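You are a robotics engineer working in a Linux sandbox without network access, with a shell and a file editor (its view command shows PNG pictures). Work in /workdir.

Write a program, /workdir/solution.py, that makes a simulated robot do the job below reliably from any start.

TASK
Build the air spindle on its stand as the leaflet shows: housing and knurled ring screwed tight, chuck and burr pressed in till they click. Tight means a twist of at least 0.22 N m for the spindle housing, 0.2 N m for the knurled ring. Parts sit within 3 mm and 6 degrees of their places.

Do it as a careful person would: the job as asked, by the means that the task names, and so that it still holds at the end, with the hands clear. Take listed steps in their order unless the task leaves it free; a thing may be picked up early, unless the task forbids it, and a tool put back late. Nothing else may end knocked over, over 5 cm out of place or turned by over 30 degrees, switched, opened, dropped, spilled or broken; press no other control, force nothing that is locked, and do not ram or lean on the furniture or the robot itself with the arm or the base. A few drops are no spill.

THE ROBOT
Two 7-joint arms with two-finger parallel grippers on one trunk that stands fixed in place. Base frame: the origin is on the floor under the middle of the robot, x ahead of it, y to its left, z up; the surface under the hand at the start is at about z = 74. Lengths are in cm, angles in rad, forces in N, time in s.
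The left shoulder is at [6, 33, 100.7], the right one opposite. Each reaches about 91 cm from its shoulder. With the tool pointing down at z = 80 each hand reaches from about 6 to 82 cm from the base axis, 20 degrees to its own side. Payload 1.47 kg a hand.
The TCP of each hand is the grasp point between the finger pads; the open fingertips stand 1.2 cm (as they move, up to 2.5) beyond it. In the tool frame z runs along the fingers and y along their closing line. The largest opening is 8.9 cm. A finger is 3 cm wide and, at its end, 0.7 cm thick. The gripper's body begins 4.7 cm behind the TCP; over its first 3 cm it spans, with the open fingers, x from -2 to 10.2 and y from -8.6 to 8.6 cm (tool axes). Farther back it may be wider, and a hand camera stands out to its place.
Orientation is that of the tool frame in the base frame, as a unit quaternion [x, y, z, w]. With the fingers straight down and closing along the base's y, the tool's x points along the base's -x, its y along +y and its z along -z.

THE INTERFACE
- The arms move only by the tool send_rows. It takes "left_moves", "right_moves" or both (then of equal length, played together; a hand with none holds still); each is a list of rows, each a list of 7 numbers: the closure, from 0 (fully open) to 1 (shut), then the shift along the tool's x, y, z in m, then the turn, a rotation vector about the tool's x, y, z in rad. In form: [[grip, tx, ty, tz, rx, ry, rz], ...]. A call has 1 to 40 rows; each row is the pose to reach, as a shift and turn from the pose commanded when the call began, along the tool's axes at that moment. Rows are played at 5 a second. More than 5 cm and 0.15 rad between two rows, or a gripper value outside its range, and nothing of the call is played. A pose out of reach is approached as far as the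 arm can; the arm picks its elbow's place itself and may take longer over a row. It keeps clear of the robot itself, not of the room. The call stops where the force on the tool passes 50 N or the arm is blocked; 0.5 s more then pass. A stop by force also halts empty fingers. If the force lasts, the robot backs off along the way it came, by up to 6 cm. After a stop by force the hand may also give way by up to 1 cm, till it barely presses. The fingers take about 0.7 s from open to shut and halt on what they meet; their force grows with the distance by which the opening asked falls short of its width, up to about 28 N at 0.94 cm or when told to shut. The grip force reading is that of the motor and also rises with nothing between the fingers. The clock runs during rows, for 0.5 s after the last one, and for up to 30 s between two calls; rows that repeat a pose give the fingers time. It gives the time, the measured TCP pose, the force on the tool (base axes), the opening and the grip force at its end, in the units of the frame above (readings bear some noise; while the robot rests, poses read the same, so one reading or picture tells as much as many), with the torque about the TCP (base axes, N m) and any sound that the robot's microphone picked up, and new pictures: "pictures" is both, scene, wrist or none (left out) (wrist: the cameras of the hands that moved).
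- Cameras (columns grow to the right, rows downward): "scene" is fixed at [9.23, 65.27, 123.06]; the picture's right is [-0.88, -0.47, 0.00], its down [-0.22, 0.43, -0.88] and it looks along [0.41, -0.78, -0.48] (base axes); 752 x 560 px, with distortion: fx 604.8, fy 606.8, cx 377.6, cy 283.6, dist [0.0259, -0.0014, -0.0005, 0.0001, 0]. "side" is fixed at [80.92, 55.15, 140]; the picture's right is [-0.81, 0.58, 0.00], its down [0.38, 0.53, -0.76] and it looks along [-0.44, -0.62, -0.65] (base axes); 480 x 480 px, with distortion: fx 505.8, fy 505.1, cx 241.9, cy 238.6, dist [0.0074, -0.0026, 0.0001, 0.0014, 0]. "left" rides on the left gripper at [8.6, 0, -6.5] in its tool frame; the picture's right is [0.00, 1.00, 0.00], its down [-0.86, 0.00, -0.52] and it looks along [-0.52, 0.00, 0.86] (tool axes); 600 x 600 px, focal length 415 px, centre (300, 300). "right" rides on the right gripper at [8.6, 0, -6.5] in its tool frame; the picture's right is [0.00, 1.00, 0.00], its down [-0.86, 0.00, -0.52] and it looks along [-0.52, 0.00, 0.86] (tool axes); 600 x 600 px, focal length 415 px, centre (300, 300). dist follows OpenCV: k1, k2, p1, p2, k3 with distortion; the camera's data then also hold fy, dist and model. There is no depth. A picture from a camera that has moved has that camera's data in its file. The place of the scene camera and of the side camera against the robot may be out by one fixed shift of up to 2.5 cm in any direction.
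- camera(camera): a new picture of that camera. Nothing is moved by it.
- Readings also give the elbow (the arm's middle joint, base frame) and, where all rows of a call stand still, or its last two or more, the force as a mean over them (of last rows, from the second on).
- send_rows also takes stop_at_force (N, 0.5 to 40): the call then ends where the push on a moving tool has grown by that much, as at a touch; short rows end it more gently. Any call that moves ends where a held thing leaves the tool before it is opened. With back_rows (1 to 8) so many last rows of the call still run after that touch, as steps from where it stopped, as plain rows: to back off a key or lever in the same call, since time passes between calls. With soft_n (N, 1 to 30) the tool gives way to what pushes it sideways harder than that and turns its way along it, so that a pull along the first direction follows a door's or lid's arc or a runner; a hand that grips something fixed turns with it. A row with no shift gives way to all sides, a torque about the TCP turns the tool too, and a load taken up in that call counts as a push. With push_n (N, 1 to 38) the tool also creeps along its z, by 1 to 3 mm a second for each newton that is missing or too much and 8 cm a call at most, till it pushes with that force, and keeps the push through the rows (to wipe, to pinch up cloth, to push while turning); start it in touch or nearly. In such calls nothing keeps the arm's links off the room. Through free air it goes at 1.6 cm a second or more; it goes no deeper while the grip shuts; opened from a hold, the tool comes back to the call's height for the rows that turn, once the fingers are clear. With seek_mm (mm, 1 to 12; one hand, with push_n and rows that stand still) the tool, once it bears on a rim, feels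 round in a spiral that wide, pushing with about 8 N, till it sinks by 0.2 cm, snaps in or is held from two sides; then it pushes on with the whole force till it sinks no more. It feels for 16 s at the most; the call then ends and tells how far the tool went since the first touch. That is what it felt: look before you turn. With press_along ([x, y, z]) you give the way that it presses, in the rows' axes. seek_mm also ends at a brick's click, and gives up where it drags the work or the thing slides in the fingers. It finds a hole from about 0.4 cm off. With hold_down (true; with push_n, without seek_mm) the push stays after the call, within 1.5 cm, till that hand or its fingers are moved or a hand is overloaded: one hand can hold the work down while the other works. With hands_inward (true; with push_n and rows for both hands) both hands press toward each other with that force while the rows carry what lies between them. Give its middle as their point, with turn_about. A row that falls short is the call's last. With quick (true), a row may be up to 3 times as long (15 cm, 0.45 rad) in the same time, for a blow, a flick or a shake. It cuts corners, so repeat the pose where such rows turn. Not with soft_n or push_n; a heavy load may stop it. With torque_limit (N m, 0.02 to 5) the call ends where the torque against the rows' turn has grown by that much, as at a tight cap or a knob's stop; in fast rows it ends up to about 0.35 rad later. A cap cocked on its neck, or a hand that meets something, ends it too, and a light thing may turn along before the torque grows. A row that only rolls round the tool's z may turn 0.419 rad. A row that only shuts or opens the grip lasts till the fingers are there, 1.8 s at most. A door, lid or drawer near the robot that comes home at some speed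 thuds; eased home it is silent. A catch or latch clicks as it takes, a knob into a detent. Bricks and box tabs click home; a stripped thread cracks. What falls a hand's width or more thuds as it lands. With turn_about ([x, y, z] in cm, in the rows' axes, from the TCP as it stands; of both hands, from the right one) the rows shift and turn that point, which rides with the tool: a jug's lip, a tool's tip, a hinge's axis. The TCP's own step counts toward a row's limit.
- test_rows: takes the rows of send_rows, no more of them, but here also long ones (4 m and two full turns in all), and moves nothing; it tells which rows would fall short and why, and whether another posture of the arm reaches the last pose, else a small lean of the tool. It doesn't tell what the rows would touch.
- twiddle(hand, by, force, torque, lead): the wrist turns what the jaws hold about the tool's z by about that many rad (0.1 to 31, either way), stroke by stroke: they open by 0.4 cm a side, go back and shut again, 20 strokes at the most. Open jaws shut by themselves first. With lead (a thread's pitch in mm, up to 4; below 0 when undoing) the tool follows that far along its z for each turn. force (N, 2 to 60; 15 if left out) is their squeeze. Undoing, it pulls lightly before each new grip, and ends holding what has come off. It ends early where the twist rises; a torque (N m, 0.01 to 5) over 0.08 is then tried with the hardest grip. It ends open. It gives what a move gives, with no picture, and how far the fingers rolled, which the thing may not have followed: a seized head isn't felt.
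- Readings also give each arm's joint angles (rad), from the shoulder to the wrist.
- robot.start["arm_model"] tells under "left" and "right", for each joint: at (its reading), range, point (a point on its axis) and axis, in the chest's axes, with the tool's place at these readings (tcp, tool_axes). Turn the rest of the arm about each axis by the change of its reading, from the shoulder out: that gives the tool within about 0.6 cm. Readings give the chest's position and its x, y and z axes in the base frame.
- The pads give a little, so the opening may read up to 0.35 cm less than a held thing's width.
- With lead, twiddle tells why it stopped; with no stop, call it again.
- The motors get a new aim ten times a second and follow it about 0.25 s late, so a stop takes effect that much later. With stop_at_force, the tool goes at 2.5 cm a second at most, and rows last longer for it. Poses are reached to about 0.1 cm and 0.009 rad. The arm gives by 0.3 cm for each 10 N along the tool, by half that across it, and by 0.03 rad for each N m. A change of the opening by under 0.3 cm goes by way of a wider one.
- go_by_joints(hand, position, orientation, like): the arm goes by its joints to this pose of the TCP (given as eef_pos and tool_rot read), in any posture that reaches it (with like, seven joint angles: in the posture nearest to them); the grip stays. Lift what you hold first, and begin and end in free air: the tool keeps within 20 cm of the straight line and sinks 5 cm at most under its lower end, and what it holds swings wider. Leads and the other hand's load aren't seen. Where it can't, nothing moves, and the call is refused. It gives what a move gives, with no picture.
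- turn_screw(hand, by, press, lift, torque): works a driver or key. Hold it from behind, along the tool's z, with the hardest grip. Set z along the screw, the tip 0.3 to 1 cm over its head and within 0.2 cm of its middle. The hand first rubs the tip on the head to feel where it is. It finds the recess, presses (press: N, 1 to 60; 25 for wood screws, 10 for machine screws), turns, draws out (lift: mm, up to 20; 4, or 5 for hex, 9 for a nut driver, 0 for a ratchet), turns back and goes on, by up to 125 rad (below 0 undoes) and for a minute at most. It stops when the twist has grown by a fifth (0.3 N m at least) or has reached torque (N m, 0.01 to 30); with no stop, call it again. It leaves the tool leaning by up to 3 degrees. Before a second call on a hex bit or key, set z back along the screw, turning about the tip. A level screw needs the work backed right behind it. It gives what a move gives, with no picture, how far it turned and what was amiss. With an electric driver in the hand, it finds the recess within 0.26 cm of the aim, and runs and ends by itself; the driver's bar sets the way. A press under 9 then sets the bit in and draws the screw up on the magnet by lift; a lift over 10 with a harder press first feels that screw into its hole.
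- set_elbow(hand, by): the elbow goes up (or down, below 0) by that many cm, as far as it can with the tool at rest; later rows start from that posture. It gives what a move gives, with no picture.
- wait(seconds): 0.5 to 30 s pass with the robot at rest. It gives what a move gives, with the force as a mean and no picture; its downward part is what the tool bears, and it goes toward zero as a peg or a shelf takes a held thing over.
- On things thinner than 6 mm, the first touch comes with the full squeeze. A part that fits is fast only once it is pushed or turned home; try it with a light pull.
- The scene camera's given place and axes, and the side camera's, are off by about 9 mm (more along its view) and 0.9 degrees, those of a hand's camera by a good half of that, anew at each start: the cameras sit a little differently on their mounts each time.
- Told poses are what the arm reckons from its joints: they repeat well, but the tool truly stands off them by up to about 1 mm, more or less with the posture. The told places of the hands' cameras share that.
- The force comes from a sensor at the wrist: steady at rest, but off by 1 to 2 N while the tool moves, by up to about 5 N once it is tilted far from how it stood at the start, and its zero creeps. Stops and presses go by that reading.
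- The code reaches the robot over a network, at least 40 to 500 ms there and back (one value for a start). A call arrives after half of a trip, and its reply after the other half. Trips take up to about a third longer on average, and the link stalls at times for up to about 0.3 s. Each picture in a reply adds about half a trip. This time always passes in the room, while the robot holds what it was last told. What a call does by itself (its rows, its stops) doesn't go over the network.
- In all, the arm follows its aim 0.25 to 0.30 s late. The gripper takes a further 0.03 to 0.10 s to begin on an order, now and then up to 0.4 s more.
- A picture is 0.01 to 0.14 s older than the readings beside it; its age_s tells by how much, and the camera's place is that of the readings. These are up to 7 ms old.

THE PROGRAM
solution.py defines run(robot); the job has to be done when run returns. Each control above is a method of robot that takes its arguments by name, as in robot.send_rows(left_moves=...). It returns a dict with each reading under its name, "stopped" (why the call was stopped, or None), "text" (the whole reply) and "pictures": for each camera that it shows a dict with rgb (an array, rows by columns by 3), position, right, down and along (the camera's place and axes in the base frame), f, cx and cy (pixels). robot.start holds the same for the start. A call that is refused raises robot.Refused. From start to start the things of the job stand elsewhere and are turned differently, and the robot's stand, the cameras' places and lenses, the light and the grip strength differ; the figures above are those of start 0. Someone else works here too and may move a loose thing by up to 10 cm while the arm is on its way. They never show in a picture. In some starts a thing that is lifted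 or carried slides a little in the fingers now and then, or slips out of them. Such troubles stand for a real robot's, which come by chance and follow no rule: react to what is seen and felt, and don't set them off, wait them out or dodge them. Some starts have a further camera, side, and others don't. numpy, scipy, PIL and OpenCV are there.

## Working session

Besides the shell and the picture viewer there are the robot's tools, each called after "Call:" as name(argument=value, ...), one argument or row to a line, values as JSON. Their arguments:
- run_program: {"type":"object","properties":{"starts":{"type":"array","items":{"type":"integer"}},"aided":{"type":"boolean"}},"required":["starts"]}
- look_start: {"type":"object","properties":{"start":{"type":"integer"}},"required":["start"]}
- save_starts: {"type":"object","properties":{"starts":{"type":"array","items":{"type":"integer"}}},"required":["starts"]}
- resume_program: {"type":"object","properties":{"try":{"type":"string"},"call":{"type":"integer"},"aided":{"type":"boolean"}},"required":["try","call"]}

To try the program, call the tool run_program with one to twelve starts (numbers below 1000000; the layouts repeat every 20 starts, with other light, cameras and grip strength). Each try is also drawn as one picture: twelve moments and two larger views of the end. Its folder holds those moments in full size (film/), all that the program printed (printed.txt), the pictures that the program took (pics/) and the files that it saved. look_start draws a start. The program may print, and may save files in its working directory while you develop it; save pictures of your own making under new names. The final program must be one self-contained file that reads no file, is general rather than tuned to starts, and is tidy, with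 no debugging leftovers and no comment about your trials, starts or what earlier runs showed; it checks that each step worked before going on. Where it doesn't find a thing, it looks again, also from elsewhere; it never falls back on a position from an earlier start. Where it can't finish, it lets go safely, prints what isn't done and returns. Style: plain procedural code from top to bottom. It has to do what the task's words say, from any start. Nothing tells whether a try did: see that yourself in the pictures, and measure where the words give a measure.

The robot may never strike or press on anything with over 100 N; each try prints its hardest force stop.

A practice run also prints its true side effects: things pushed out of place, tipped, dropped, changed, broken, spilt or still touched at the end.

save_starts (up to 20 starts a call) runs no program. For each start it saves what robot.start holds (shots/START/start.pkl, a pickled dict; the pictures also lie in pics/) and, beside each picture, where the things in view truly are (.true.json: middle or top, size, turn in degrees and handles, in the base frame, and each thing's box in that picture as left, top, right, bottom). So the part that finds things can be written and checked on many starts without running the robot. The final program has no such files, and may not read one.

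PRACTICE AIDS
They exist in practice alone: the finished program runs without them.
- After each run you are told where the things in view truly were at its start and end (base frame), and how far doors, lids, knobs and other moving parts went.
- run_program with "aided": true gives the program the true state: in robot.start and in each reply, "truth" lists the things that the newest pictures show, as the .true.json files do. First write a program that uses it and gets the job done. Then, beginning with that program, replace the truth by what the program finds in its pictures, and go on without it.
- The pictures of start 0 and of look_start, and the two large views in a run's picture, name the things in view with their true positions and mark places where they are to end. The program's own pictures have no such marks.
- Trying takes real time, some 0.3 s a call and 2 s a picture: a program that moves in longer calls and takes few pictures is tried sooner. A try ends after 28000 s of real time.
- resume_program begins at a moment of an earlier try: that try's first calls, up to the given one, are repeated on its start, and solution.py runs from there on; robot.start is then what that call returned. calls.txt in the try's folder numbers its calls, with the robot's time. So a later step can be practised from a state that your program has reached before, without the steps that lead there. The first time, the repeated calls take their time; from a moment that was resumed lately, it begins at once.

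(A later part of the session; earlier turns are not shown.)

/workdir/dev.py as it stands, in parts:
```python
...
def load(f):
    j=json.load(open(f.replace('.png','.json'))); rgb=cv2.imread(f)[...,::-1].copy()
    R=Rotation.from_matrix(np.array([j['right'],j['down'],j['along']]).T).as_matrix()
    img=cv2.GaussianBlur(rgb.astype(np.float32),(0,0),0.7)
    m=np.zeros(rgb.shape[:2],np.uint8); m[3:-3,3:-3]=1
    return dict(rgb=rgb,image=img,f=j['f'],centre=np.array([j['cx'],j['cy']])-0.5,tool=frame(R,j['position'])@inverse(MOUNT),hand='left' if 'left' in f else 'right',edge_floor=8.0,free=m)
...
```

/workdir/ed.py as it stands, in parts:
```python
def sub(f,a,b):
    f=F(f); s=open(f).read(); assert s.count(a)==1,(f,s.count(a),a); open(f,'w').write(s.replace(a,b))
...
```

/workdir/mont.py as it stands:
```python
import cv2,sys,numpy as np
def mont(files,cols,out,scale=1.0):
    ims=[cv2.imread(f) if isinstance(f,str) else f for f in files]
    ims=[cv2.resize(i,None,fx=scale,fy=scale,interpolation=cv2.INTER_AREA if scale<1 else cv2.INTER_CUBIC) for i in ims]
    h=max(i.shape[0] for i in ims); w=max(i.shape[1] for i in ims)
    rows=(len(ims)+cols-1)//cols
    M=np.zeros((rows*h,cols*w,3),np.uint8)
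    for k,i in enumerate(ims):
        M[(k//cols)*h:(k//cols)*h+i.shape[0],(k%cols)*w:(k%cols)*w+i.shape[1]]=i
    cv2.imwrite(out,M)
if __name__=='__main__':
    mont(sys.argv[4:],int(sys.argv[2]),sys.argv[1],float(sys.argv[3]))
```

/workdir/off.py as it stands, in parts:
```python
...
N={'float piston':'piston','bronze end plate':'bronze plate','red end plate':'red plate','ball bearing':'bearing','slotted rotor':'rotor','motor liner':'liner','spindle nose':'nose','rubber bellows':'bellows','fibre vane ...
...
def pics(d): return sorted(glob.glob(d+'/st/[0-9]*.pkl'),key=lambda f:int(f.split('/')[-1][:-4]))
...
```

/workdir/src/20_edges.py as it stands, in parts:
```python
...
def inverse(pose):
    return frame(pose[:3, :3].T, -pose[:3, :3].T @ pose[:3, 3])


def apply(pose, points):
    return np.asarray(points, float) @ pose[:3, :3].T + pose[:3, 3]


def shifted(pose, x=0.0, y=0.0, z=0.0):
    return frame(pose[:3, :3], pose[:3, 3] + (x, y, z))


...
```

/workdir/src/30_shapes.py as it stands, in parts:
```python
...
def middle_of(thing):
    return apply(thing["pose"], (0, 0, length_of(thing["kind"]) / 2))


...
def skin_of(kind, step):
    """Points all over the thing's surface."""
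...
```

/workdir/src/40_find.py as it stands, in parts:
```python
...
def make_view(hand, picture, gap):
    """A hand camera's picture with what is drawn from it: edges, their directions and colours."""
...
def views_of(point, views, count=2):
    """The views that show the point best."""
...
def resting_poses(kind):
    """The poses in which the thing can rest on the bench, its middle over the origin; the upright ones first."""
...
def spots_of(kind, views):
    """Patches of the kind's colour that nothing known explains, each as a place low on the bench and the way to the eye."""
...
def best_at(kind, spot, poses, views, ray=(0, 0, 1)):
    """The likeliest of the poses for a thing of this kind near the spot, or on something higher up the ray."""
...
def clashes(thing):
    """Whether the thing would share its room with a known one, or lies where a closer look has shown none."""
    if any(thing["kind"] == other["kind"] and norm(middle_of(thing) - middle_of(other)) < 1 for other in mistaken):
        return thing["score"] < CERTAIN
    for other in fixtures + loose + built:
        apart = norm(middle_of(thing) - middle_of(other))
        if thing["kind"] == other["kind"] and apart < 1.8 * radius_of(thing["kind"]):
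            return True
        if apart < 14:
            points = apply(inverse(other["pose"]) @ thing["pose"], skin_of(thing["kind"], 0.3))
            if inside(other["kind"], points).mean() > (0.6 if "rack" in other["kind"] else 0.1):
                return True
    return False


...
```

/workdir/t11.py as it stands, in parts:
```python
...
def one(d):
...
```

```bash
cd /workdir && cat src/70_pick.py
```

```text
# ---------------------------------------------------------------- picking parts up
# A hold is the tool's pose in the part's frame; a grip is the part's pose in the tool's frame.

def top_hold(kind, yaw=0.0, slide=0.0):
    """The hold from above with which a part is built in; slide moves the part along the fingers' width."""
    width, height, offset = GRIPS[kind]
    axes = pointing(yaw)
    return frame(axes, (0, 0, height) - axes @ (offset + slide, 0, tip_reach(width)))


def leaning_hold(kind, yaw, lean):
    """A hold with one corner of the fingertips, for a standing part that is far off or under something."""
    width, height, _ = GRIPS[kind]
    axes = pointing(yaw, lean)
    aside = turn("z", yaw) @ (np.sign(lean) * (abs(lean) - 45) / 50, 0, max(0.15, height - 0.7))
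    return frame(axes, aside - axes @ (1.6 * np.sign(lean), 0, tip_reach(width)))


def holds(part):
    """The ways of taking a part as (cost, style, hold, width), the plainest first."""
    kind, pose = part["kind"], part["pose"]
    yaws = (0, 180) if kind == "vane" else range(0, 360, 15)
    if upright(part):
        slides = (0,) if kind in ("vane", "piston") + SCREWED else (0, 0.6, -0.6)
        return [(2 * abs(slide), "top", top_hold(kind, yaw, slide), GRIPS[kind][0]) for slide in slides for yaw in yaws] + [
            (6 + abs(lean) / 30, "leaning", leaning_hold(kind, yaw, lean), GRIPS[kind][0])
            for lean in (-15, 15, -30, -45) for yaw in yaws]
    width, reach = FOOT_GRIPS[kind]
    if pose[2, 2] < -0.9:
        return [(0, "foot", frame(pointing(yaw, 180), (0, 0, reach - tip_reach(width))), width) for yaw in yaws]
    level = np.degrees(np.arctan2(pose[2, 1], pose[2, 0]))
    if kind == "vane":
        level = 90 * round(level / 90)
        width = width if level % 180 else GRIPS[kind][0]
    found = [(0, "top", top_hold(kind, yaw), GRIPS[kind][0]) for yaw in (level, level + 180) if kind != "vane"]
    for yaw in (level, level + 180):
        for lean in (90, -90):
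            axes = pointing(yaw, lean)
            hold = frame(axes, (0, 0, reach - 1.6) - axes @ (0, 0, tip_reach(width) - 1.0))
            sunk = max(0.0, floor_under(part) + 0.1 - lowest_of(pose @ hold, width)[0])
            found.append((1, "foot", hold @ frame(pos=(0, 0, sunk / min(-0.5, (pose @ hold)[2, 2]))), width))
    return [entry for entry in found if (pose @ entry[2])[2, 2] < -0.6]


def floor_under(part):
    return max(BENCH_Z, apply(part["pose"], skin_of(part["kind"], 0.45))[:, 2].min())


def room_at(pose, gap, points, load=None):
    """The least clearance of the hand on its way straight down to the pose."""
    return min(clearance(shifted(pose, z=z), gap, points, load) for z in (0, 2.5, 5, 8))


def plan_pick(part):
    """The best way of taking a part as (cost, hand, style, hold, width, opening); the cost is infinite if there is none."""
    kind = part["kind"]
    able = {hand: plan_setting(hand, dict(kind=kind, grip=inverse(top_hold(kind)))) is not None for hand in HANDS}
    points, best = obstacles(middle_of(part), 28, [part]), (np.inf,)
    for cost, style, hold, width in holds(part):
        pose = part["pose"] @ hold
        for hand in HANDS:
            relayed = style != "leaning" and not able[hand if style == "top" else other_hand(hand)]
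            total = cost + 5 * relayed + abs(roll_of(hand, pose) - roll_of(hand, tool[hand])) / 400 + stretch(hand, pose) / 60
            if total < best[0] and reachable(hand, pose) and reachable(hand, shifted(pose, z=10)) \
                    and lowest_of(pose, width)[1] > BENCH_Z + 0.8:
                for margin in (0.7, 0.35):
                    room = room_at(pose, width + 2 * margin, points)
                    full = total + (0.7 - margin) * 2 + 3 * max(0, 1.2 - room) ** 2 + 10 * (room < 0.2)
                    if room > 0.02 and full < best[0]:
                        best = (full, hand, style, hold, width, width + 2 * margin)
    return best


def in_hand(hand):
    return dict(kind=held[hand]["kind"], pose=tool[hand] @ held[hand]["grip"])


def holding(hand):
    return abs(gap_of(hand) - held[hand]["width"]) < min(0.45, 0.6 * held[hand]["width"])


def fit_grip(hand, view, spread, start=None):
    """The held part as the picture shows it, in the tool's frame."""
    part = dict(kind=held[hand]["kind"], pose=held[hand]["grip"] if start is None else start)
    return refine(part, [dict(view, tool=np.eye(4))], spread, (6, 4, 2, 2), [])


def follow_grip(hand, view):
    """See whether the held part has slid in the fingers, and if so, where it is now."""
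    load = held[hand]
    same = fit_grip(hand, view, (0.2, 0.02, 0, 0, 0, 0))
    dbg("  inhand", same["pose"][:3, 3] - load["grip"][:3, 3], "%.2f was %.2f" % (same["share"], load["share"]))
    if abs(same["pose"][0, 3] - load["grip"][0, 3]) < 0.1 and same["share"] > 0.75 * load["share"]:
        return
    middle = frame(pos=apply(load["grip"], (0, 0, length_of(load["kind"]) / 2)))
    tilted = [dict(kind=load["kind"], pose=middle @ frame(turn("y", tilt)) @ inverse(middle) @ load["grip"])
              for tilt in range(-24, 25, 4)]
    swept = [sweep(part, [dict(view, tool=np.eye(4))], grid(0.9, 0.06)[:, [0, 2, 1]]) for part in tilted]
    starts = [load["grip"]] + [part["pose"] for part in sorted(swept, key=lambda part: -part["score"])[:3]]
    best = max((fit_grip(hand, view, (0.15, 0.02, 0.15, 0, 0.05, 0), start) for start in starts), key=lambda part: part["share"])
    dbg("  SLID?", best["pose"][:3, 3] - load["grip"][:3, 3], np.degrees(rotvec(best["pose"] @ inverse(load["grip"]))), "%.2f" % best["share"])
    if best["share"] > same["share"] + 0.1 or abs(same["pose"][0, 3] - load["grip"][0, 3]) > 0.1:
        load.update(grip=best["pose"], share=best["share"])


def close_on(robot, hand, part, style, width):
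    """Shut the fingers on the part and measure how it sits in them."""
    set_gap(robot, hand, width - 1.2)
    view = look(robot, hand)
    grip = inverse(tool[hand]) @ part["pose"]
    if style == "top" and part["kind"] != "vane":
        grip = frame(DOWN, grip[:3, 3])
    off_middle = apply(grip, (0, 0, length_of(part["kind"]) / 2))[1]
    held[hand] = dict(kind=part["kind"], grip=shifted(grip, y=-off_middle), style=style, width=width, rest=part["pose"])
    if not holding(hand):
        del held[hand]
        set_gap(robot, hand, max(width, gap_of(hand)) + 0.8)
        raise Trouble(f"the fingers did not close on the {part['kind']}")
    measured = fit_grip(hand, view, (0.2, 0.02, 0, 0, 0, 0))
    if style == "top" and part["kind"] == "rotor":
        measured["pose"][:3, :3] = with_slots(measured, dict(view, tool=np.eye(4)), [])["pose"][:3, :3]
    dbg("  gap", gap_of(hand), "grip", grip[:3, 3], "->", measured["pose"][:3, 3], "%.2f" % measured["share"])
    held[hand].update(grip=measured["pose"], share=measured["share"], width=gap_of(hand))


def locate(part, views):
    """The part as close pictures show it near the place where it was thought to be."""
    kind = part["kind"]
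    if any(norm(pose - part["pose"]) < 0.6 for pose in rack_places(kind)):
        rack = min(fixtures, key=lambda thing: norm(middle_of(thing) - middle_of(part)))
        motion, _ = correction([rack, part], views[-1:], (0.5, 0.5, 0, 0, 0, 0.02), (7, 4, 2), fixtures + loose)
        tries = [judged(dict(part, pose=motion @ part["pose"]), views[-1:], (0.02, 0.05, 0, 0, 0, 0))]
    else:
        tries = [judged(sweep(part, views, grid(0.6, 0.1)), views, (1, 1, 0, 0, 0, 0 if upright(part) else 0.2), (5, 3, 2, 2))]
        if kind == "piston":
            tries.append(best_at(kind, middle_of(part), resting_poses(kind)[:1], views))
    if max(thing["score"] for thing in tries) < SURE or not upright(part):
        tries.append(best_at(kind, middle_of(part), resting_poses(kind), views))
    return max(tries, key=lambda thing: merit(thing) - clashes(thing) + 0.04 * (thing is tries[0]))


def pick(robot, kind):
    """Take a loose part of this kind, or learn from the pictures on the way that things lie otherwise."""
    parts = [thing for thing in loose if thing["kind"] == kind]
    plan, part = min(((plan_pick(part), part) for part in parts), key=lambda pair: pair[0][0])
    if plan[0] == np.inf:
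        forget(part)
        lost.append(part)
        raise Trouble(f"no hand can get at the {kind}")
    _, hand, style, hold, width, gap = plan
    pose = part["pose"] @ hold
    dbg("PLAN", kind, hand, style, "cost %.1f" % plan[0], middle_of(part), "roll %.0f stretch %.1f gap %.1f" % (roll_of(hand, pose), stretch(hand, pose), gap))
    tips = lowest_of(pose, gap)[0]
    near = max(3.0, apply(part["pose"], skin_of(kind, 0.45))[:, 2].max() + 0.8 - tips)
    high = max(near, BENCH_Z + TALLEST - tips)
    park(robot, other_hand(hand))
    travel(robot, hand, shifted(pose, z=high), gap)
    views = [look(robot, hand)]
    if review(views[0]):
        return
    if high > near + 1.5:
        check(move(robot, hand, shifted(pose, z=near), 2.0))
        views.append(look(robot, hand))
        if review(views[1]):
            return
    forget(part)
    seen = locate(part, views)
    dbg("PICK", kind, hand, "seen", seen["pose"][:3, 3], seen["pose"][:3, 3] - part["pose"][:3, 3], "up %.2f score %.2f share %.2f" % (seen["pose"][2, 2], seen["score"], seen["share"]))
    if seen["score"] < LIKELY:
        lost.append(part)
        mistaken.append(part)
        return
    loose.append(seen)
    if norm(middle_of(seen) - middle_of(part)) > 0.6 or norm(rotvec(inverse(part["pose"]) @ seen["pose"])) > 0.2:
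        return
    pose = seen["pose"] @ hold
    above = at_height(pose, tool[hand][2, 3] - 0.3)
    flat = tips < floor_under(part) + 0.12
    feel(robot, hand, [above] + steps_to(above, shifted(pose, z=-0.3 * flat), 0.3 if flat else 1.0), 3.5 if flat else 5)
    if tool[hand][2, 3] > pose[2, 3] + 0.25:
        forget(seen)
        lost.append(seen)
        raise Trouble(f"the hand met something on its way down to the {kind}")
    close_on(robot, hand, seen, style, width)
    forget(seen)


def release(robot, hand):
    """Open the fingers a little. Gives the part where the hand left it."""
    part = in_hand(hand)
    set_gap(robot, hand, held.pop(hand)["width"] + 0.8)
    return part


def put_down(robot, hand):
    """Set the held part on a free place of the bench that both hands reach well."""
    load = held[hand]
    rest = frame(np.eye(3) if load["style"] == "top" else load["rest"][:3, :3])
    skin = apply(rest, skin_of(load["kind"], 0.45))
    rest = shifted(rest, *-skin.mean(0)[:2], -skin[:, 2].min())
    stand = fixtures[0]["pose"][:3, 3]
    points = obstacles(stand, 50)
    places = [place for place in stand + grid(18, 2) if -17 < place[0] - stand[0] < 11 and 30 < place[0] < 60]
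    places.sort(key=lambda place: abs(place[1]) / 15 - min(norm(points[:, :2] - place[:2], axis=1).min(), 7))
    options = []
    for number, place in enumerate(places[:8]):
        for yaw in range(0, 360, 20):
            pose = frame(turn("z", yaw), place) @ rest @ inverse(load["grip"])
            if reachable(hand, pose) and 25 < stretch(hand, pose) < 60:
                room = room_at(pose, load["width"] + 1, points, load)
                turning = abs(roll_of(hand, pose) - roll_of(hand, tool[hand]))
                options.append((3 * max(0, 2 - room) ** 2 + number / 10 + turning / 100, pose))
    pose = min(options, key=lambda option: option[0])[1]
    dbg("PUTDOWN", load["kind"], pose[:3, 3])
    travel(robot, hand, shifted(pose, z=2))
    follow_grip(hand, look(robot, hand))
    feel(robot, hand, steps_to(tool[hand], shifted(pose, z=-0.6), 0.25), 3.5)
    part = release(robot, hand)
    lowest = apply(part["pose"], skin_of(part["kind"], 0.45))[:, 2].min()
    loose.append(dict(part, pose=frame(pos=(*part["pose"][:2, 3], BENCH_Z)) if upright(part) and part["kind"] != "vane"
                      else shifted(part["pose"], z=BENCH_Z - lowest)))


def hand_points(pose, gap):
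    """Points all over a hand."""
    points = np.vstack([np.stack(np.meshgrid(*[np.linspace(a, b, int((b - a) / 0.8) + 2) for a, b in zip(low, high)]), -1).reshape(-1, 3)
                        for low, high in hand_boxes(gap)])
    return apply(pose, np.vstack([points, points * (1, -1, 1)]))


def plan_passing(giver):
    """The giver's pose and the taker's hold for passing a part in the air, each hand leaning to its own side."""
    load, side = held[giver], HANDS[giver]
    kind, flipped = load["kind"], load["grip"][2, 2] > 0.7
    place = (42, 2 * side, max(top_of_work(), BENCH_Z + TALLEST) + 12)
    closing = 0 if kind == "vane" else yaw_of(inverse(load["grip"]))
    options = []
    for sign in (1, -1):
        for roll in (45, -45) if flipped and kind != "chuck" else (0,):
            giving = frame(pointing(-90 * side * sign, (90 if flipped else 45) * sign) @ turn("z", roll), place)
            points = hand_points(giving, load["width"])
            for yaw in range(0, 360, 180 if kind == "vane" else 90):
                hold = top_hold(kind, closing + yaw)
                taking = giving @ load["grip"] @ hold
                if taking[2, 2] < 0.3 and side * taking[1, 2] > 0.3:
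                    room = min(clearance(taking, GRIPS[kind][0] + 1.2, points), 0.2) \
                        + min(clearance(taking @ frame(pos=(0, 0, -2)), GRIPS[kind][0] + 1.2, points), 2) / 10
                    options.append((room + 0.02 * flipped * (giving[2, 0] + taking[2, 0]) - 0.02 * abs(taking[2, 1]), giving, hold))
    return max(options, key=lambda option: option[0])[1:]


def pass_over(robot, giver):
    """Pass a part that is held by its foot to the other hand, which takes it by its top."""
    taker, kind = other_hand(giver), held[giver]["kind"]
    width, height, _ = GRIPS[kind]
    giving, hold = plan_passing(giver)
    back = frame(pos=(0, 0, -max(3.5, length_of(kind) - height + 1.5)))
    waiting = shifted(giving @ held[giver]["grip"] @ hold @ back, y=18 * HANDS[taker])
    travel(robot, giver, giving)
    travel(robot, taker, waiting, width + 1.4)
    follow_grip(giver, look(robot, giver))
    check(move(robot, taker, in_hand(giver)["pose"] @ hold @ back, 3.0))
    view = look(robot, taker)
    view["free"] &= ~shadow(view, [apply(tool[giver], lump) for lump in finger_lumps(gap_of(giver))], 2) \
        | shadow_of(view, [in_hand(giver)], 8)
    own = dict(view, tool=np.eye(4))
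    part = dict(kind=kind, pose=inverse(tool[taker]) @ in_hand(giver)["pose"])
    seen = refine(sweep(part, [own], grid(0.4, 0.05)), [own], (0.2, 0.2, 0.05, 0.01, 0.01, 0), others=[])
    dbg("PASS", kind, seen["pose"][:3, 3] - part["pose"][:3, 3], np.degrees(rotvec(seen["pose"] @ inverse(part["pose"]))), "%.2f" % seen["share"])
    part = dict(kind=kind, pose=tool[taker] @ seen["pose"])
    pose = part["pose"] @ hold
    feel(robot, taker, steps_to(pose @ back, pose, 0.4), 4)
    try:
        close_on(robot, taker, part, "top", width)
        release(robot, giver)
    finally:
        empty = giver if taker in held else taker
        clear = tool[empty] @ frame(pos=(0, 0, -7))
        play(robot, empty, steps_to(tool[empty], clear, 1.5) + steps_to(clear, shifted(clear, y=15 * HANDS[empty])))
```

```bash
cd /workdir && cat src/80_build.py src/90_run.py; cat dbg.py build.sh t19.py
```

```text
# ---------------------------------------------------------------- building parts in

def top_of_work():
    return max(thing["pose"][2, 3] + length_of(thing["kind"]) for thing in fixtures[1:2] + built)


def built_rotor():
    return next(thing for thing in built if thing["kind"] == "rotor")


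def open_seats():
    """The poses that the next part can have when it is home."""
    kind, home = STEPS[len(built)][:2]
    middle = at_height(fixtures[0]["pose"], BENCH_Z + home)
    if kind == "piston":
        seats = [middle @ frame(pos=(x, y, 0)) for x, y in PISTON_BORES]
    elif kind == "vane":
        seats = [at_height(built_rotor()["pose"], BENCH_Z + home) @ frame(turn("z", yaw)) @ frame(pos=(VANE_CIRCLE, 0, 0))
                 for yaw in range(0, 360, 90)]
    elif kind == "rotor":
        # The slots are set so that the wrist on the vanes' side can turn to all four.
        vanes = np.mean([middle_of(thing)[1] for thing in loose + lost if thing["kind"] == "vane"])
        heading = arm_heading("left" if vanes > 0 else "right", frame(DOWN, middle[:3, 3]))
        seats = [frame(turn("z", heading + 45), middle[:3, 3])]
    else:
        seats = [middle]
    return [seat for seat in seats
            if not any(thing["kind"] == kind and norm(thing["pose"][:3, 3] - seat[:3, 3]) < 0.8 for thing in built)]


def nearest_seat(pose):
    return min(open_seats(), key=lambda seat: norm(seat[:2, 3] - pose[:2, 3]))


def plan_setting(hand, load):
    """The pose of the part, just above the work, from which this hand can set it in; None if it cannot."""
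    kind, stand = load["kind"], fixtures[0]["pose"][:3, 3]
    points, options = obstacles(stand, 28, fixtures[:3] + built), []
    for seat in open_seats():
        for yaw in range(0, 360, {"vane": 180, "piston": 90, "rotor": 90}.get(kind, 30)):
            above = at_height(seat, top_of_work() + 1.3) @ frame(turn("z", yaw))
            pose = above @ inverse(load["grip"])
            if reachable(hand, pose) and (kind != "vane" or norm(pose[:2, 3] - stand[:2]) > VANE_CIRCLE + 0.75):
                room = clearance(shifted(pose, z=seat[2, 3] - above[2, 3]), GRIPS[kind][0] + 1, points)
                turning = abs(roll_of(hand, pose) - roll_of(hand, tool[hand]))
                options.append((3 * max(0, 2 - room) ** 2 + turning / 200, above))
    return min(options, key=lambda option: option[0])[1] if options else None


def locate_work(view):
    """Bring the stand and what is built on it into line with the picture."""
    others = fixtures + loose + built + [in_hand(hand) for hand in held]
    showing = [thing for thing in built if thing["kind"] != "vane"][-4:]
    motion, share = correction(fixtures[:2] + showing, [view], (0.5, 0.5, 0, 0, 0, 0), (6, 4, 2, 2), others)
    dbg("  work", motion[:2, 3], "%.2f" % share)
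    if len(built) > 6:
        upper = [dict(thing, pose=motion @ thing["pose"]) for thing in showing[-3:]]
        hiding = upper + [in_hand(hand) for hand in held]
        finer, _ = correction(upper, [view], (0.05, 0.05, 0, 0, 0, 0), (3, 2, 2), hiding)
        dbg("  top", finer[:2, 3], "%.2f" % _)
        motion = finer @ motion
    for thing in fixtures[:3] + built:
        thing["pose"] = motion @ thing["pose"]


def aim(robot, hand):
    """From a picture, the pose of the tool in which the held part would be home."""
    view = look(robot, hand)
    follow_grip(hand, view)
    locate_work(view)
    review(view)
    part = in_hand(hand)
    if part["kind"] == "vane":
        rotor = built_rotor()
        seen = with_slots(rotor, view, [thing for thing in built if thing is not rotor] + [part])
        dbg("  slots", seen["pose"][:3, 3] - rotor["pose"][:3, 3], "%.1f %.2f" % (yaw_of(seen["pose"]), seen["share"]))
        offset = seen["pose"][:3, 3] - rotor["pose"][:3, 3]
        rotor["pose"] = frame(seen["pose"][:3, :3], rotor["pose"][:3, 3])
        seat = shifted(nearest_seat(part["pose"]), *offset)
        yaw = 180 * round((yaw_of(part["pose"]) - yaw_of(seat)) / 180)
    else:
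        seat = nearest_seat(part["pose"])
        yaw = yaw_of(part["pose"]) - yaw_of(seat)
    return seat @ frame(turn("z", yaw)) @ inverse(held[hand]["grip"])


def lower_in(robot, hand):
    """Lower the held part into its seat, feeling round where it bears on a rim. Tells whether it went in."""
    kind, home, rest, face = STEPS[len(built)]
    for attempt in range(8):
        pose = aim(robot, hand)
        level = max(pose[2, 3] + rest - home, pose[2, 3] + BENCH_Z + face - lowest_of(pose, gap_of(hand))[0])
        above = at_height(pose, tool[hand][2, 3] - 0.15)
        way = steps_to(tool[hand], above, 0.3) + [above] + steps_to(above, at_height(pose, level - 0.35), 0.3)
        dbg("  err", pose[:2, 3] - tool[hand][:2, 3])
        feel(robot, hand, way, 4 if kind == "vane" else 6)
        dbg("TOUCH", kind, "%.2f" % (tool[hand][2, 3] - level), tool[hand][:2, 3] - pose[:2, 3])
        before = np.inf
        while level + 0.13 < tool[hand][2, 3] < before - 0.15 and holding(hand):
            before = tool[hand][2, 3]
            stay(robot, hand, 2, push_n=6 if kind == "vane" else 10, seek_mm=2 + min(attempt, 2))
            dbg("SEEK", kind, "%.2f" % (tool[hand][2, 3] - level), tool[hand][:2, 3] - pose[:2, 3])
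        if tool[hand][2, 3] < level + 0.22 + 0.03 * attempt or not holding(hand):
            return True
        check(move(robot, hand, shifted(tool[hand], z=0.9), 0.5))
    return False


def screw_tight(robot, hand):
    """Turn the part that rests on its thread till the twist at the wrist shows that it is tight."""
    part = in_hand(hand)
    if abs(held[hand]["grip"][0, 3]) > 0.12 or held[hand]["grip"][2, 2] > -0.9995:
        release(robot, hand)
        resting = at_height(fixtures[0]["pose"], BENCH_Z + STEPS[len(built)][2])
        check(move(robot, hand, resting @ top_hold(part["kind"], yaw_of(tool[hand]) - yaw_of(resting)), 0.3))
    held.pop(hand, None)
    for _ in range(3):
        reply = note(robot.twiddle(hand=hand, by=30, force=25, torque=TIGHT, lead=THREAD_PITCH_MM))
        closure[hand] = 1 - gap_of(hand) / OPEN_GAP
        if reply["stopped"]:
            return "torque asked for" in reply["stopped"]
    return False


def press_home(robot, hand):
    """Push on the part till its click has been heard."""
    for force in (14, 24, 34):
        stay(robot, hand, 6, push_n=force)
        if {"snap", "click"} & sounds:
            break
    stay(robot, hand, 5, push_n=1)
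    release(robot, hand)
    return bool({"snap", "click"} & sounds)


def inspect(robot, hand, seat):
    """Draw the hand back and see how far the part stands above its seat; None if it isn't seen there."""
    part = dict(kind=STEPS[len(built)][0], pose=seat)
    top = max(top_of_work(), seat[2, 3] + length_of(part["kind"]))
    clear = shifted(tool[hand], z=max(2.5, top + 1.5 - lowest_of(tool[hand], gap_of(hand))[0]))
    aside = steps_to(clear, clear @ frame(pos=(-4, 4, -1)), 2.0) if part["kind"] == "vane" else []
    check(play(robot, hand, steps_to(tool[hand], clear, 1.2) + [clear] + aside))
    view = look(robot, hand)
    locate_work(view)
    heights = np.arange(-0.2, 2.0, 0.05)[:, None] * (0, 0, 1)
    tries = [refine(start, [view], (0.02, 0.02, 0.3, 0, 0, 0), (3, 2, 2))
             for start in (part, sweep(part, [view], heights, fixtures + built))]
    seen = max(tries, key=lambda thing: thing["share"] + 0.05 * (thing is tries[0]))
    dbg("SEEN", part["kind"], ["%.2f/%.2f" % (t["pose"][2, 3] - seat[2, 3], t["share"]) for t in tries])
    return seen["pose"][2, 3] - seat[2, 3] if seen["share"] > LIKELY else None


def set_in(robot, hand, above):
    """Carry the held part to the work, set it in, make it fast and check it."""
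    kind = held[hand]["kind"]
    park(robot, other_hand(hand))
    travel(robot, hand, above @ inverse(held[hand]["grip"]))
    sounds.clear()
    if not lower_in(robot, hand):
        put_down(robot, hand)
        raise Trouble(f"the {kind} does not go in")
    if kind in SCREWED:
        fast = screw_tight(robot, hand)
    elif kind in CLICKED:
        fast = press_home(robot, hand)
    else:
        fast = bool(release(robot, hand))
    proud = inspect(robot, hand, nearest_seat(above))
    part = dict(kind=kind, pose=nearest_seat(above))
    if proud is not None and abs(proud) < 0.22 and fast:
        built.append(part)
        return
    if proud is None:
        lost.append(part)
    else:
        loose.append(dict(part, pose=shifted(part["pose"], z=proud)))
    raise Trouble(f"the {kind} is not home")


# ---------------------------------------------------------------- the job

def advance(robot, troubles):
    """Do the next thing that brings the job forward."""
    if not fixtures:
        survey(robot, 3 * (troubles % 3))
    elif held:
        hand, load = next(iter(held.items()))
        passed = dict(load, grip=inverse(top_hold(load["kind"])))
        if load["style"] == "top" and (above := plan_setting(hand, load)) is not None:
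            set_in(robot, hand, above)
        elif load["style"] == "foot" and plan_setting(other_hand(hand), passed) is not None:
            pass_over(robot, hand)
        else:
            put_down(robot, hand)
    elif lost:
        search(robot, lost[0])
        del lost[0]
    else:
        pick(robot, STEPS[len(built)][0])


def note_drops(robot):
    """Mark what has left the fingers as lost, and give it time to come to rest."""
    for hand in [hand for hand in held if not holding(hand)]:
        dbg("DROPPED", held[hand]["kind"], tool[hand][:3, 3])
        lost.append(in_hand(hand))
        del held[hand]
        note(robot.wait(seconds=2))


def clear_away(robot):
    """Put down what is still held and take both hands away from the work."""
    for hand in sorted(HANDS, key=lambda hand: abs(tool[hand][1, 3])):
        try:
            if hand in held:
                put_down(robot, hand)
            park(robot, hand)
        except (Trouble, robot.Refused) as trouble:
            print(f"The {hand} hand could not be cleared away: {trouble}")


def run(robot):
    robot = Spy(robot)  # dbg(
    note(robot.start)
    resume(robot)  # dbg(
    troubles = turns = 0
    while len(built) < len(STEPS) and troubles < 8 and turns < 30:
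        done = len(built)
        snap(robot, str(robot.n))  # dbg(
        try:
            advance(robot, troubles)
        except (Trouble, robot.Refused) as trouble:
            print(f"Setback at the {STEPS[done][0]}: {trouble}")
            dbg("TROUBLE", trouble)
            troubles += 1
            note(robot.wait(seconds=0.5))
        note_drops(robot)
        troubles, turns = (0, 0) if len(built) > done else (troubles, turns + 1)
    clear_away(robot)
    if len(built) < len(STEPS):
        print("Not built in: " + ", ".join(step[0] for step in STEPS[len(built):]))
    else:
        print("The spindle is built.")

# ---- DEBUG
import pickle as _pk, time as _tm, os as _os
LOG=[]
def dbg(*a):
    with open('dbg.txt','a') as f: print('%6.1f'%readings.get('time_s',0),*a,file=f)
np.set_printoptions(precision=2,suppress=True,linewidth=200)
def state(): return dict(mount_error=mount_error,bench_tint=bench_tint,fixtures=fixtures,loose=loose,lost=lost,mistaken=mistaken,built=built,closure=closure,held=held)
class Spy:
    def __init__(s,r): s.r=r; s.start=r.start; s.Refused=r.Refused; s.n=0; s.truth=None
    def __getattr__(s,k):
        def f(**kw):
            rep=getattr(s.r,k)(**kw); s.n+=1
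            if k=='camera':
                s.truth=rep.get('truth')
                p=dict(rep['pictures'][kw['camera']]); p['rgb']=cv2.imencode('.png',p['rgb'])[1]
                _os.makedirs('st',exist_ok=True); _pk.dump((kw['camera'],readings.get(kw['camera']+'_finger_gap'),p,state(),rep.get('truth')),open('st/%d.pkl'%s.n,'wb')); dbg('   #%d pic'%s.n)
            else:
                h=kw.get('hand') or ('left' if 'left_moves' in kw else 'right')
                ex=[l for l in rep['text'].split('\n') if not l.startswith(('left','right','chest','time_s'))]
                dbg('   #%d'%s.n,k[:7],h[0],len(kw.get(h+'_moves',[])),{a:b for a,b in kw.items() if 'moves' not in a and a!='hand'} or '',rep.get(h+'_eef_pos'),'F',rep.get(h+'_force'),'Tz',rep.get(h+'_wrist_torque',[0,0,0])[2],'gap',rep.get(h+'_finger_gap'),' | '.join(ex).replace('the force on the tool changed by as much as was asked; the commanded pose now lies on the row\'s line, as far along as the tool got','TOUCH'))
            return rep
        return f
def snap(robot,tag):
    _os.makedirs('st',exist_ok=True); _pk.dump(state(),open('st/state_%s.pkl'%tag,'wb')); dbg('   # SNAP',tag,'cpu %.0f'%_tm.process_time())
def restore(f):
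    for k,v in _pk.load(open(f,'rb')).items():
        g=globals()[k]; g.clear(); (g.update if isinstance(g,dict) else g.extend)(v)
RESUME=None
def resume(robot):
    _pk.dump({k:v for k,v in robot.start.items() if k!='pictures'},open('start.pkl','wb'))
    if RESUME: restore(RESUME)
#!/bin/sh
# build.sh [extra.py]  -> debug build;  build.sh final -> clean build
cd /workdir
if [ "$1" = final ]; then cat src/*.py | grep -v 'dbg(' > solution.py; else cat src/*.py dbg.py $1 > solution.py; fi
python3 -c "import solution"
from off import *
restore(pickle.load(open('runs/008_start7/st/state_survey.pkl','rb'))); lost.clear()
for h,s in HANDS.items(): tool[h]=frame(pointing(90*s),(32,52*s,98))
L=list(loose)
for k in COUNTS:
    built[:]=[dict(kind=s[0],pose=at_height(shifted(fixtures[0]['pose'],.9 if s[0] in('piston','vane') else 0),74+s[1])) for s in STEPS[:[s[0] for s in STEPS].index(k)]]
    seenz=set()
    for P in resting_poses(k):
        key=tuple(np.abs(P[2,:3]).round(1))+(P[2,2]>0,)
        if key in seenz: continue
        seenz.add(key); part=dict(kind=k,pose=shifted(P,46,22,74)); loose[:]=L+[part]; t0=time.time(); pl=plan_pick(part)
        if pl[0]==np.inf: print(k,key,'NONE'); continue
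        c,h,style,hold,w,g=pl; pose=part['pose']@hold; o=f'{k} up={P[2,2]:.2f} {h} {style} c={c:.1f} z={pose[2,2]:.2f} low={np.array(lowest_of(pose,w))-74} w={w}'
        if style=='foot':
            held[h]=dict(kind=k,grip=inverse(hold),width=w); gv,hd=plan_passing(h); tk=gv@inverse(hold)@hd; o+=f' giv x{gv[:3,0]} tak x{tk[:3,0]} z{tk[:3,2]} room {clearance(tk,GRIPS[k][0]+1.2,hand_points(gv,w)):.2f}'; held.clear()
        print(o,'%.1fs'%(time.time()-t0))
```

```bash
cd /workdir && sed -i 's/^L=list(loose)/L=[t for t in loose if norm(middle_of(t)[:2]-(46,22))>14 or t["kind"]=="vane"]/' t19.py && timeout 550 python3 t19.py
```

```text
housing up=1.00 left top c=0.6 z=-1.00 low=[ 5.6 10.8] w=6.0 0.0s
housing up=-1.00 left foot c=0.6 z=-1.00 low=[ 4.98 10.18] w=6.0 giv x[-0.71  0.    0.71] tak x[ 0.71 -0.    0.71] z[0. 1. 0.] room 2.67 0.1s
housing up=0.00 left foot c=1.9 z=-1.00 low=[1.96 7.16] w=6.0 giv x[-0.   -0.71  0.71] tak x[-0.   -0.71 -0.71] z[ 0.    0.71 -0.71] room 1.09 0.0s
liner up=1.00 left top c=0.6 z=-1.00 low=[2.79 7.99] w=5.0 0.0s
liner up=0.00 left foot c=1.9 z=-1.00 low=[1.48 6.68] w=5.0 giv x[-0.   -0.71  0.71] tak x[-0.   -0.71 -0.71] z[ 0.    0.71 -0.71] room 0.52 0.0s
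red plate up=1.00 left top c=0.6 z=-1.00 low=[0.4 5.6] w=5.0 0.0s
red plate up=-1.00 left foot c=0.6 z=-1.00 low=[0.18 5.38] w=5.0 giv x[-0.71  0.    0.71] tak x[ 0.71 -0.    0.71] z[0. 1. 0.] room 1.75 0.1s
bronze plate up=1.00 left top c=0.6 z=-1.00 low=[1.17 6.37] w=5.0 0.0s
bronze plate up=-1.00 left foot c=0.6 z=-1.00 low=[0.28 5.48] w=5.0 giv x[-0.71  0.    0.71] tak x[ 0.71 -0.    0.71] z[0. 1. 0.] room 1.75 0.1s
bronze plate up=0.66 left foot c=1.7 z=-0.75 low=[0.1  3.92] w=5.0 giv x[-0.   -0.71  0.71] tak x[-0.   -0.71 -0.71] z[ 0.    0.71 -0.71] room 0.00 0.0s
bellows up=1.00 left top c=0.6 z=-1.00 low=[0.35 5.55] w=4.2 0.0s
bellows up=-0.44 left foot c=2.1 z=-0.90 low=[0.94 3.23] w=4.9 giv x[-0.   -0.71  0.71] tak x[-0.   -0.71 -0.71] z[ 0.    0.71 -0.71] room 0.00 0.0s
bellows up=-1.00 left foot c=0.6 z=-1.00 low=[1.38 6.58] w=4.9 giv x[-0.71  0.    0.71] tak x[ 0.71 -0.    0.71] z[0. 1. 0.] room 1.39 0.1s
bearing up=1.00 left top c=0.6 z=-1.00 low=[0.29 5.49] w=2.6 0.0s
ring up=1.00 left top c=0.6 z=-1.00 low=[0.28 5.48] w=5.9 0.0s
ring up=-1.00 left foot c=0.6 z=-1.00 low=[0.28 5.48] w=5.9 giv x[-0.71  0.    0.71] tak x[ 0.71 -0.    0.71] z[0. 1. 0.] room 2.37 0.1s
rotor up=1.00 left top c=0.6 z=-1.00 low=[3.  8.2] w=3.4 0.0s
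rotor up=0.00 left foot c=1.9 z=-1.00 low=[0.69 5.89] w=3.4 giv x[-0.   -0.71  0.71] tak x[-0.   -0.71 -0.71] z[ 0.    0.71 -0.71] room 0.42 0.0s
nose up=1.00 left top c=0.6 z=-1.00 low=[2.77 7.97] w=2.4 0.0s
nose up=-0.12 left foot c=1.9 z=-0.99 low=[0.54 5.7 ] w=3.5 giv x[-0.   -0.71  0.71] tak x[-0.   -0.71 -0.71] z[ 0.    0.71 -0.71] room 0.47 0.0s
chuck up=1.00 left top c=0.6 z=-1.00 low=[1.48 6.68] w=1.8 0.0s
chuck up=0.01 left foot c=1.9 z=-1.00 low=[0.1 5.3] w=1.8 giv x[-0.   -0.71  0.71] tak x[-0.   -0.71 -0.71] z[ 0.    0.71 -0.71] room 0.33 0.0s
piston up=1.00 left top c=0.6 z=-1.00 low=[1.12 6.32] w=0.9 0.0s
piston up=0.00 left foot c=1.9 z=-1.00 low=[0.1 5.3] w=0.9 giv x[-0.   -0.71  0.71] tak x[-0.   -0.71 -0.71] z[ 0.    0.71 -0.71] room 0.23 0.0s
vane up=1.00 left top c=0.9 z=-1.00 low=[2.5 7.7] w=0.3 0.0s
vane up=0.00 left foot c=1.7 z=-1.00 low=[0.1 5.3] w=1.0 giv x[-0.   -0.71  0.71] tak x[-1.  0. -0.] z[ 0.    0.71 -0.71] room 0.25 0.0s
vane up=0.00 left foot c=1.9 z=-1.00 low=[0.1 5.3] w=0.3 giv x[-0.   -0.71  0.71] tak x[-0.   -0.71 -0.71] z[ 0.    0.71 -0.71] room 0.25 0.0s
burr up=1.00 left top c=0.6 z=-1.00 low=[2.3 7.5] w=1.1 0.0s
burr up=0.09 left foot c=1.9 z=-1.00 low=[0.1  5.27] w=0.6 giv x[-0.   -0.71  0.71] tak x[-0.   -0.71 -0.71] z[ 0.    0.71 -0.71] room 0.33 0.0s
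```

```bash
cd /workdir && cat t11.py off.py pv.py ed.py; ls runs; df -h . | tail -1
```

```text
from off import *
import off
def one(d):
    T=pickle.load(open(d+'/start.pkl','rb')).get('truth') or []; t0=time.time()
    fixtures.clear(); loose.clear(); bench_tint.clear()
    for h in HANDS: mount_error[h]=np.zeros(6)
    P=list(map(pic,pics(d)[:6])); T=T+[t for p in P for t in p[4] or []]
    F=[make_view(h,startpic(d,h),8.88) for h in HANDS]
    for v in F: calibrate(v['hand'],[v])
    V=[make_view(h,p,g) for h,g,p,_,_ in P]
    for h in HANDS: calibrate(h,[v for v in F+V if v['hand']==h])
    find_fixtures(V)
    for k,n in COUNTS.items(): find(k,n,V+F,loose)
    out=f'{d[-7:]} {time.time()-t0:.0f}s {len(fixtures)} {len(loose)} '
    for t in fixtures[3:]+loose:
        e=min([norm(middle_of(t)-x['centre']) for x in T if N[x['name']]==t['kind']] or [0])
        if e>.25 or t['score']<.45 or (not upright(t) and t['kind']!='leaflet'): out+=f"{t['kind']}:{t['score']:.2f}/{t.get('share',0):.2f}"+('' if e<=.25 else f" {middle_of(t).round(1)} E={e:.2f}")+('' if upright(t) or t['kind']=='leaflet' else ' TILT%.1f'%t['pose'][2,2])+'; '
    return out
if __name__=='__main__':
    from multiprocessing import Pool
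    for o in Pool(2).imap(one,sys.argv[1:]): print(o)
import os; os.environ["OMP_NUM_THREADS"]=os.environ["OPENBLAS_NUM_THREADS"]="1"
import glob,pickle,time,sys,json
from mont import mont
for f in sorted(glob.glob('/workdir/src/[0-8]*.py')): exec(compile(open(f).read(),f,'exec'))
def dbg(*a): print(*a)
np.set_printoptions(precision=2,suppress=True,linewidth=180)
N={'float piston':'piston','bronze end plate':'bronze plate','red end plate':'red plate','ball bearing':'bearing','slotted rotor':'rotor','motor liner':'liner','spindle nose':'nose','rubber bellows':'bellows','fibre vane':'vane'}
def overlay(v,things,scale=1,crop=None,size=None,others=None):
    im=np.clip(v['image'][...,::-1],0,255).astype(np.uint8); lo=np.zeros(2)
    if crop is not None:
        uv=project(v,apply(things[0]['pose'],box_corners(*bounds(things[0]['kind'])))); c=(uv.min(0)+uv.max(0))/2; r=int((uv.max(0)-uv.min(0)).max()/2+crop); lo=(c-r).astype(int)
        im=cv2.getRectSubPix(im,(2*r+1,2*r+1),tuple(float(x) for x in lo+r))
    if size: scale=size/im.shape[0]
    im=cv2.resize(im,None,fx=scale,fy=scale,interpolation=cv2.INTER_CUBIC)
    for i,t in enumerate(things):
        uv=project(v,seen_outline(t,camera_of(v)[:3,3],things if others is None else others,0.12)[:,:3]); uv=uv[sample(v['free'],uv,False)>0]
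        for u in ((uv-lo+.5)*scale-.5)[::1 if im.shape[0]>150 else 4]: cv2.circle(im,tuple(int(c*16) for c in u),8 if im.shape[0]>150 else 1,(0,255,0) if i==0 or crop is None else (255,255,0),-1,cv2.LINE_AA,4)
    return im
def pic(f):
    h,g,p,st,tr=pickle.load(open(f,'rb')); p=dict(p); p['rgb']=cv2.imdecode(p['rgb'],1); return h,g,p,st,tr
def restore(st):
    for k,v in st.items():
        g=globals()[k]; g.clear(); (g.update if isinstance(g,dict) else g.extend)(v)
def startpic(d,h):
    p=json.load(open(f'{d}/pics/000_{h}.json')); p['rgb']=cv2.imread(f'{d}/pics/000_{h}.png')[...,::-1]; return p
def pics(d): return sorted(glob.glob(d+'/st/[0-9]*.pkl'),key=lambda f:int(f.split('/')[-1][:-4]))
def uncache():
    for f in (section_of,rims_of,skin_of,resting_poses): f.cache_clear()
def pfit(cases,kind,prof,p0,spread,iters=(6,4,3,2,2,1.5),psp=0.3):
    """cases: list of (thing, views, others). prof(p)->profile. Joint fit of the profile and the poses."""
    p=np.array(p0,float); n=len(p); things=[dict(c[0]) for c in cases]
    for reach in iters:
        SHAPES[kind]['profile']=prof(p); uncache(); P0=np.array(prof(p),float); dP=[(np.array(prof(p+1e-4*e),float)-P0)/1e-4 for e in np.eye(n)]
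        J=[];O=[];S=[]
        for ci,(t,(_,views,others)) in enumerate(zip(things,cases)):
            for v in views:
                pts=seen_outline(t,camera_of(v)[:3,3],others,0.08); uv=project(v,pts[:,:3]); ok=sample(v['free'],uv,False)>0; pts=pts[ok]; uv=uv[ok]
                if len(pts)<5: continue
                nr=unit(project(v,pts[:,:3]+.01*pts[:,3:])-uv)[:,::-1]*(1,-1)
                loc=apply(inverse(t['pose']),pts[:,:3]); rz=np.stack([np.hypot(loc[:,0],loc[:,1]),loc[:,2]],1)
                a=P0[:-1];d=P0[1:]-a; s=np.clip(((rz[:,None]-a)*d).sum(2)/np.maximum((d*d).sum(1),1e-9),0,1); k=norm(a+s[...,None]*d-rz[:,None],axis=2).argmin(1); s=s[np.arange(len(k)),k][:,None]
                j=np.zeros((len(pts),n+6*len(cases))); rad=unit(loc*(1,1,0))
                for i in range(n):
                    q=dP[i][k]*(1-s)+dP[i][k+1]*s; j[:,i]=((project(v,apply(t['pose'],loc+1e-4*(rad*q[:,:1]+q[:,1:]*(0,0,1))))-uv)*nr).sum(1)/1e-4
                m=middle_of(t)
                for i,e in enumerate(np.eye(6)): j[:,n+6*ci+i]=((project(v,apply(nudge(1e-4*e),pts[:,:3]-m)+m)-uv)*nr).sum(1)/1e-4
                o,st=edges_across(v,uv,nr,reach); J.append(j);O.append(o);S.append(st/v['edge_floor'])
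        J,O,S=map(np.concatenate,(J,O,S)); tr=np.where(S>1,S/(S+3),0); ch=np.zeros(J.shape[1]); r=np.arange(len(J)); sp=np.r_[[psp]*n,np.tile(np.maximum(spread,1e-5),len(cases))]
        for w in np.geomspace(reach*.8,max(.25*reach,.6),5):
            W=tr/(1+((O-(J@ch)[:,None])/w)**2)**2; c=W.argmax(1); ww=W[r,c]/(2*w)**2; H=J.T@(ww[:,None]*J)+np.diag(sp**-2); ch=np.linalg.solve(H,J.T@(ww*O[r,c]))
        p+=ch[:n]
        for ci,t in enumerate(things):
            pv=frame(pos=middle_of(t)); t['pose']=pv@nudge(ch[n+6*ci:n+6*ci+6])@inverse(pv)@t['pose']
    SHAPES[kind]['profile']=prof(p); uncache()
    print(kind,p.round(3).tolist(),'sd',np.sqrt(np.diag(np.linalg.inv(H)))[:n].round(3).tolist())
    return things
# pv.py dir cols size [x0,y0,x1,y1] n...
import sys,pickle,cv2
from mont import mont
d,cols,size=sys.argv[1],int(sys.argv[2]),int(sys.argv[3]); a=sys.argv[4:]; box=[0,0,600,600]
if ',' in a[0]: box=list(map(int,a.pop(0).split(',')))
ims=[]
import os
for n in a:
    while not os.path.exists(f"runs/{d}/st/{n}.pkl") and int(n)>0: n=str(int(n)-1)
    p=pickle.load(open(f'runs/{d}/st/{n}.pkl','rb'))[2]; im=cv2.imdecode(p['rgb'],1)[box[1]:box[3],box[0]:box[2],::-1]; k=size/im.shape[1]
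    im=cv2.resize(im,None,fx=k,fy=k,interpolation=cv2.INTER_CUBIC if k>1 else cv2.INTER_AREA); cv2.putText(im,n,(4,16),0,.55,(0,255,255),1); ims.append(im)
mont(ims,cols,'v/a.png')
def sub(f,a,b):
    f=F(f); s=open(f).read(); assert s.count(a)==1,(f,s.count(a),a); open(f,'w').write(s.replace(a,b))
def F(f):
    import glob; return glob.glob(f'/workdir/src/{f}*.py')[0] if f[:1].isdigit() else f
def fn(f,new,after=None):
    """replace (or add after another) each top-level function in new"""
    import re
    f=F(f); s=open(f).read()
    for blk in re.split(r'\n\n\n+',new.strip('\n')):
        name=re.search(r'^def (\w+)',blk,re.M).group(1)
        pat=lambda n:re.search(r'^(@.*\n)?def %s\(.*?(?=\n\n\n|\n*\Z)'.replace('(@.*\\n)?','(@[^\\n]*\\n)?')%n,s,re.M|re.S)
        m=pat(name)
        if m: s=s[:m.start()]+blk+s[m.end():]
        elif after: m=pat(after); s=s[:m.end()]+'\n\n\n'+blk+s[m.end():]
        else: s=s.rstrip('\n')+'\n\n\n'+blk+'\n\n\n'
        after=name
    open(f,'w').write(s)
def rm(f,*names):
    import re
    f=F(f); s=open(f).read()
    for n in names:
        s,k=re.subn(r'^(@[^\n]*\n)?def %s\(.*?(\n\n\n|\Z)'%n,'',s,flags=re.M|re.S); assert k==1,n
    open(f,'w').write(s)
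002_start0
003_start0
004_start0
005_start0
005_start21
005_start23
005_start35
006_start1
006_start10
006_start15
006_start18
006_start19
006_start2
006_start3
006_start4
006_start5
006_start7
006_start8
006_start9
007_start5
007_start7
008_start12
008_start25
008_start4
008_start7
009_start12
010_start12
011_start25
/dev/vda        252G  2.4G   79G   3% /
```

```bash
cd /workdir && timeout 550 python3 t11.py runs/006_start* && ./build.sh
```

```text
_start1 20s 7 20 
start10 15s 7 20 
start15 18s 7 20 
start18 21s 7 20 rotor:0.37/0.69; 
start19 13s 7 20 piston:0.90/0.90 TILT-0.0; 
_start2 21s 7 20 rotor:0.72/0.75 TILT0.0; piston:0.78/0.78 [50.  21.9 74.9] E=0.25; 
_start3 17s 7 20 piston:0.91/0.91 TILT-0.0; 
_start4 17s 7 20 housing:0.44/0.62; red plate:0.75/0.75 [ 42.  -23.2  74.6] E=0.30; vane:0.42/0.46 [ 33.3 -24.   76.7] E=0.27; vane:0.42/0.47 [ 33.3 -20.4  76.7] E=0.29; 
_start5 15s 7 20 
_start7 17s 7 20 housing:0.43/0.61; 
_start8 18s 7 20 
_start9 14s 7 19 
```

```bash
cd /workdir && cat > t20.py <<'E'
from t11 import *
print(one('runs/006_start9'))
T=pickle.load(open('runs/006_start9/start.pkl','rb')).get('truth') or []
P=list(map(pic,pics('runs/006_start9')[:6])); T=T+[t for p in P for t in p[4] or []]
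for t in loose:
    if t['kind'] in('piston','bearing'): print(t['kind'],middle_of(t),t['score'])
print({(x['name'],tuple(x['centre'])) for x in T if N[x['name']] in('piston','bearing')})
from collections import Counter
print(Counter(t['kind'] for t in loose))
V=[make_view(h,p,g) for h,g,p,_,_ in P]
for spot,ray in spots_of('piston',V):
    near=views_of(spot,V)
    if near:
        b=best_at('piston',spot,resting_poses('piston')[:1],near,ray); print(spot,middle_of(b),b['score'],b['share'],clashes(b))
E
python3 t20.py
```

```text
_start9 20s 7 19 
bearing [52.88 21.68 74.41] 0.6784706991610795
bearing [32.53 23.14 74.41] 0.548016693126318
piston [63.22 20.62 74.94] 0.7548194946513521
piston [59.4  -5.95 74.94] 0.75
piston [38.15  7.92 74.94] 0.7382978334065291
{('float piston', (38.2, 7.9, 75.0)), ('ball bearing', (32.6, 23.2, 74.4)), ('float piston', (33.1, 22.8, 75.8)), ('float piston', (59.5, -6.0, 75.0)), ('ball bearing', (52.9, 21.7, 74.4)), ('float piston', (63.2, 20.7, 75.0))}
Counter({'vane': 4, 'piston': 3, 'bearing': 2, 'housing': 1, 'liner': 1, 'red plate': 1, 'bronze plate': 1, 'bellows': 1, 'ring': 1, 'rotor': 1, 'nose': 1, 'chuck': 1, 'burr': 1})
[32.04 22.8  74.67] [32.71 22.47 74.94] 0.7492063492063492 0.7662337662337663 True
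[38.1  18.05 74.67] [39.93 17.79 76.84] 0.0 0.2631578947368421 False
[ 60.55 -20.17  74.67] [ 59.51 -20.67  77.14] 0.0 0.5934426229508196 True
[38.13 14.4  74.67] [39.93 14.43 76.84] 0.0 0.2662471395881007 False
[37.53 16.85 74.67] [39.93 17.78 76.84] 0.0 0.26842105263157895 False
[37.8  25.21 74.67] [38.68 24.51 76.84] 0.030063181724853644 0.4618993135011442 False
```

```bash
cd /workdir && python3 - <<'E'
from ed import *
sub('40','''points = apply(inverse(other["pose"]) @ thing["pose"], skin_of(thing["kind"], 0.3))''','''points = apply(inverse(other["pose"]) @ shifted(thing["pose"], z=0.12), skin_of(thing["kind"], 0.3))''')
E
python3 t20.py | head -8; ./build.sh
```

```text
_start9 19s 7 20 
bearing [52.88 21.68 74.41] 0.6784706991610795
bearing [32.53 23.14 74.41] 0.548016693126318
piston [63.22 20.62 74.94] 0.7548194946513521
piston [59.4  -5.95 74.94] 0.75
piston [38.15  7.92 74.94] 0.7382978334065291
piston [33.15 22.81 75.74] 0.6780150927720853
{('float piston', (33.1, 22.8, 75.8)), ('float piston', (59.5, -6.0, 75.0)), ('ball bearing', (32.6, 23.2, 74.4)), ('float piston', (63.2, 20.7, 75.0)), ('ball bearing', (52.9, 21.7, 74.4)), ('float piston', (38.2, 7.9, 75.0))}
```

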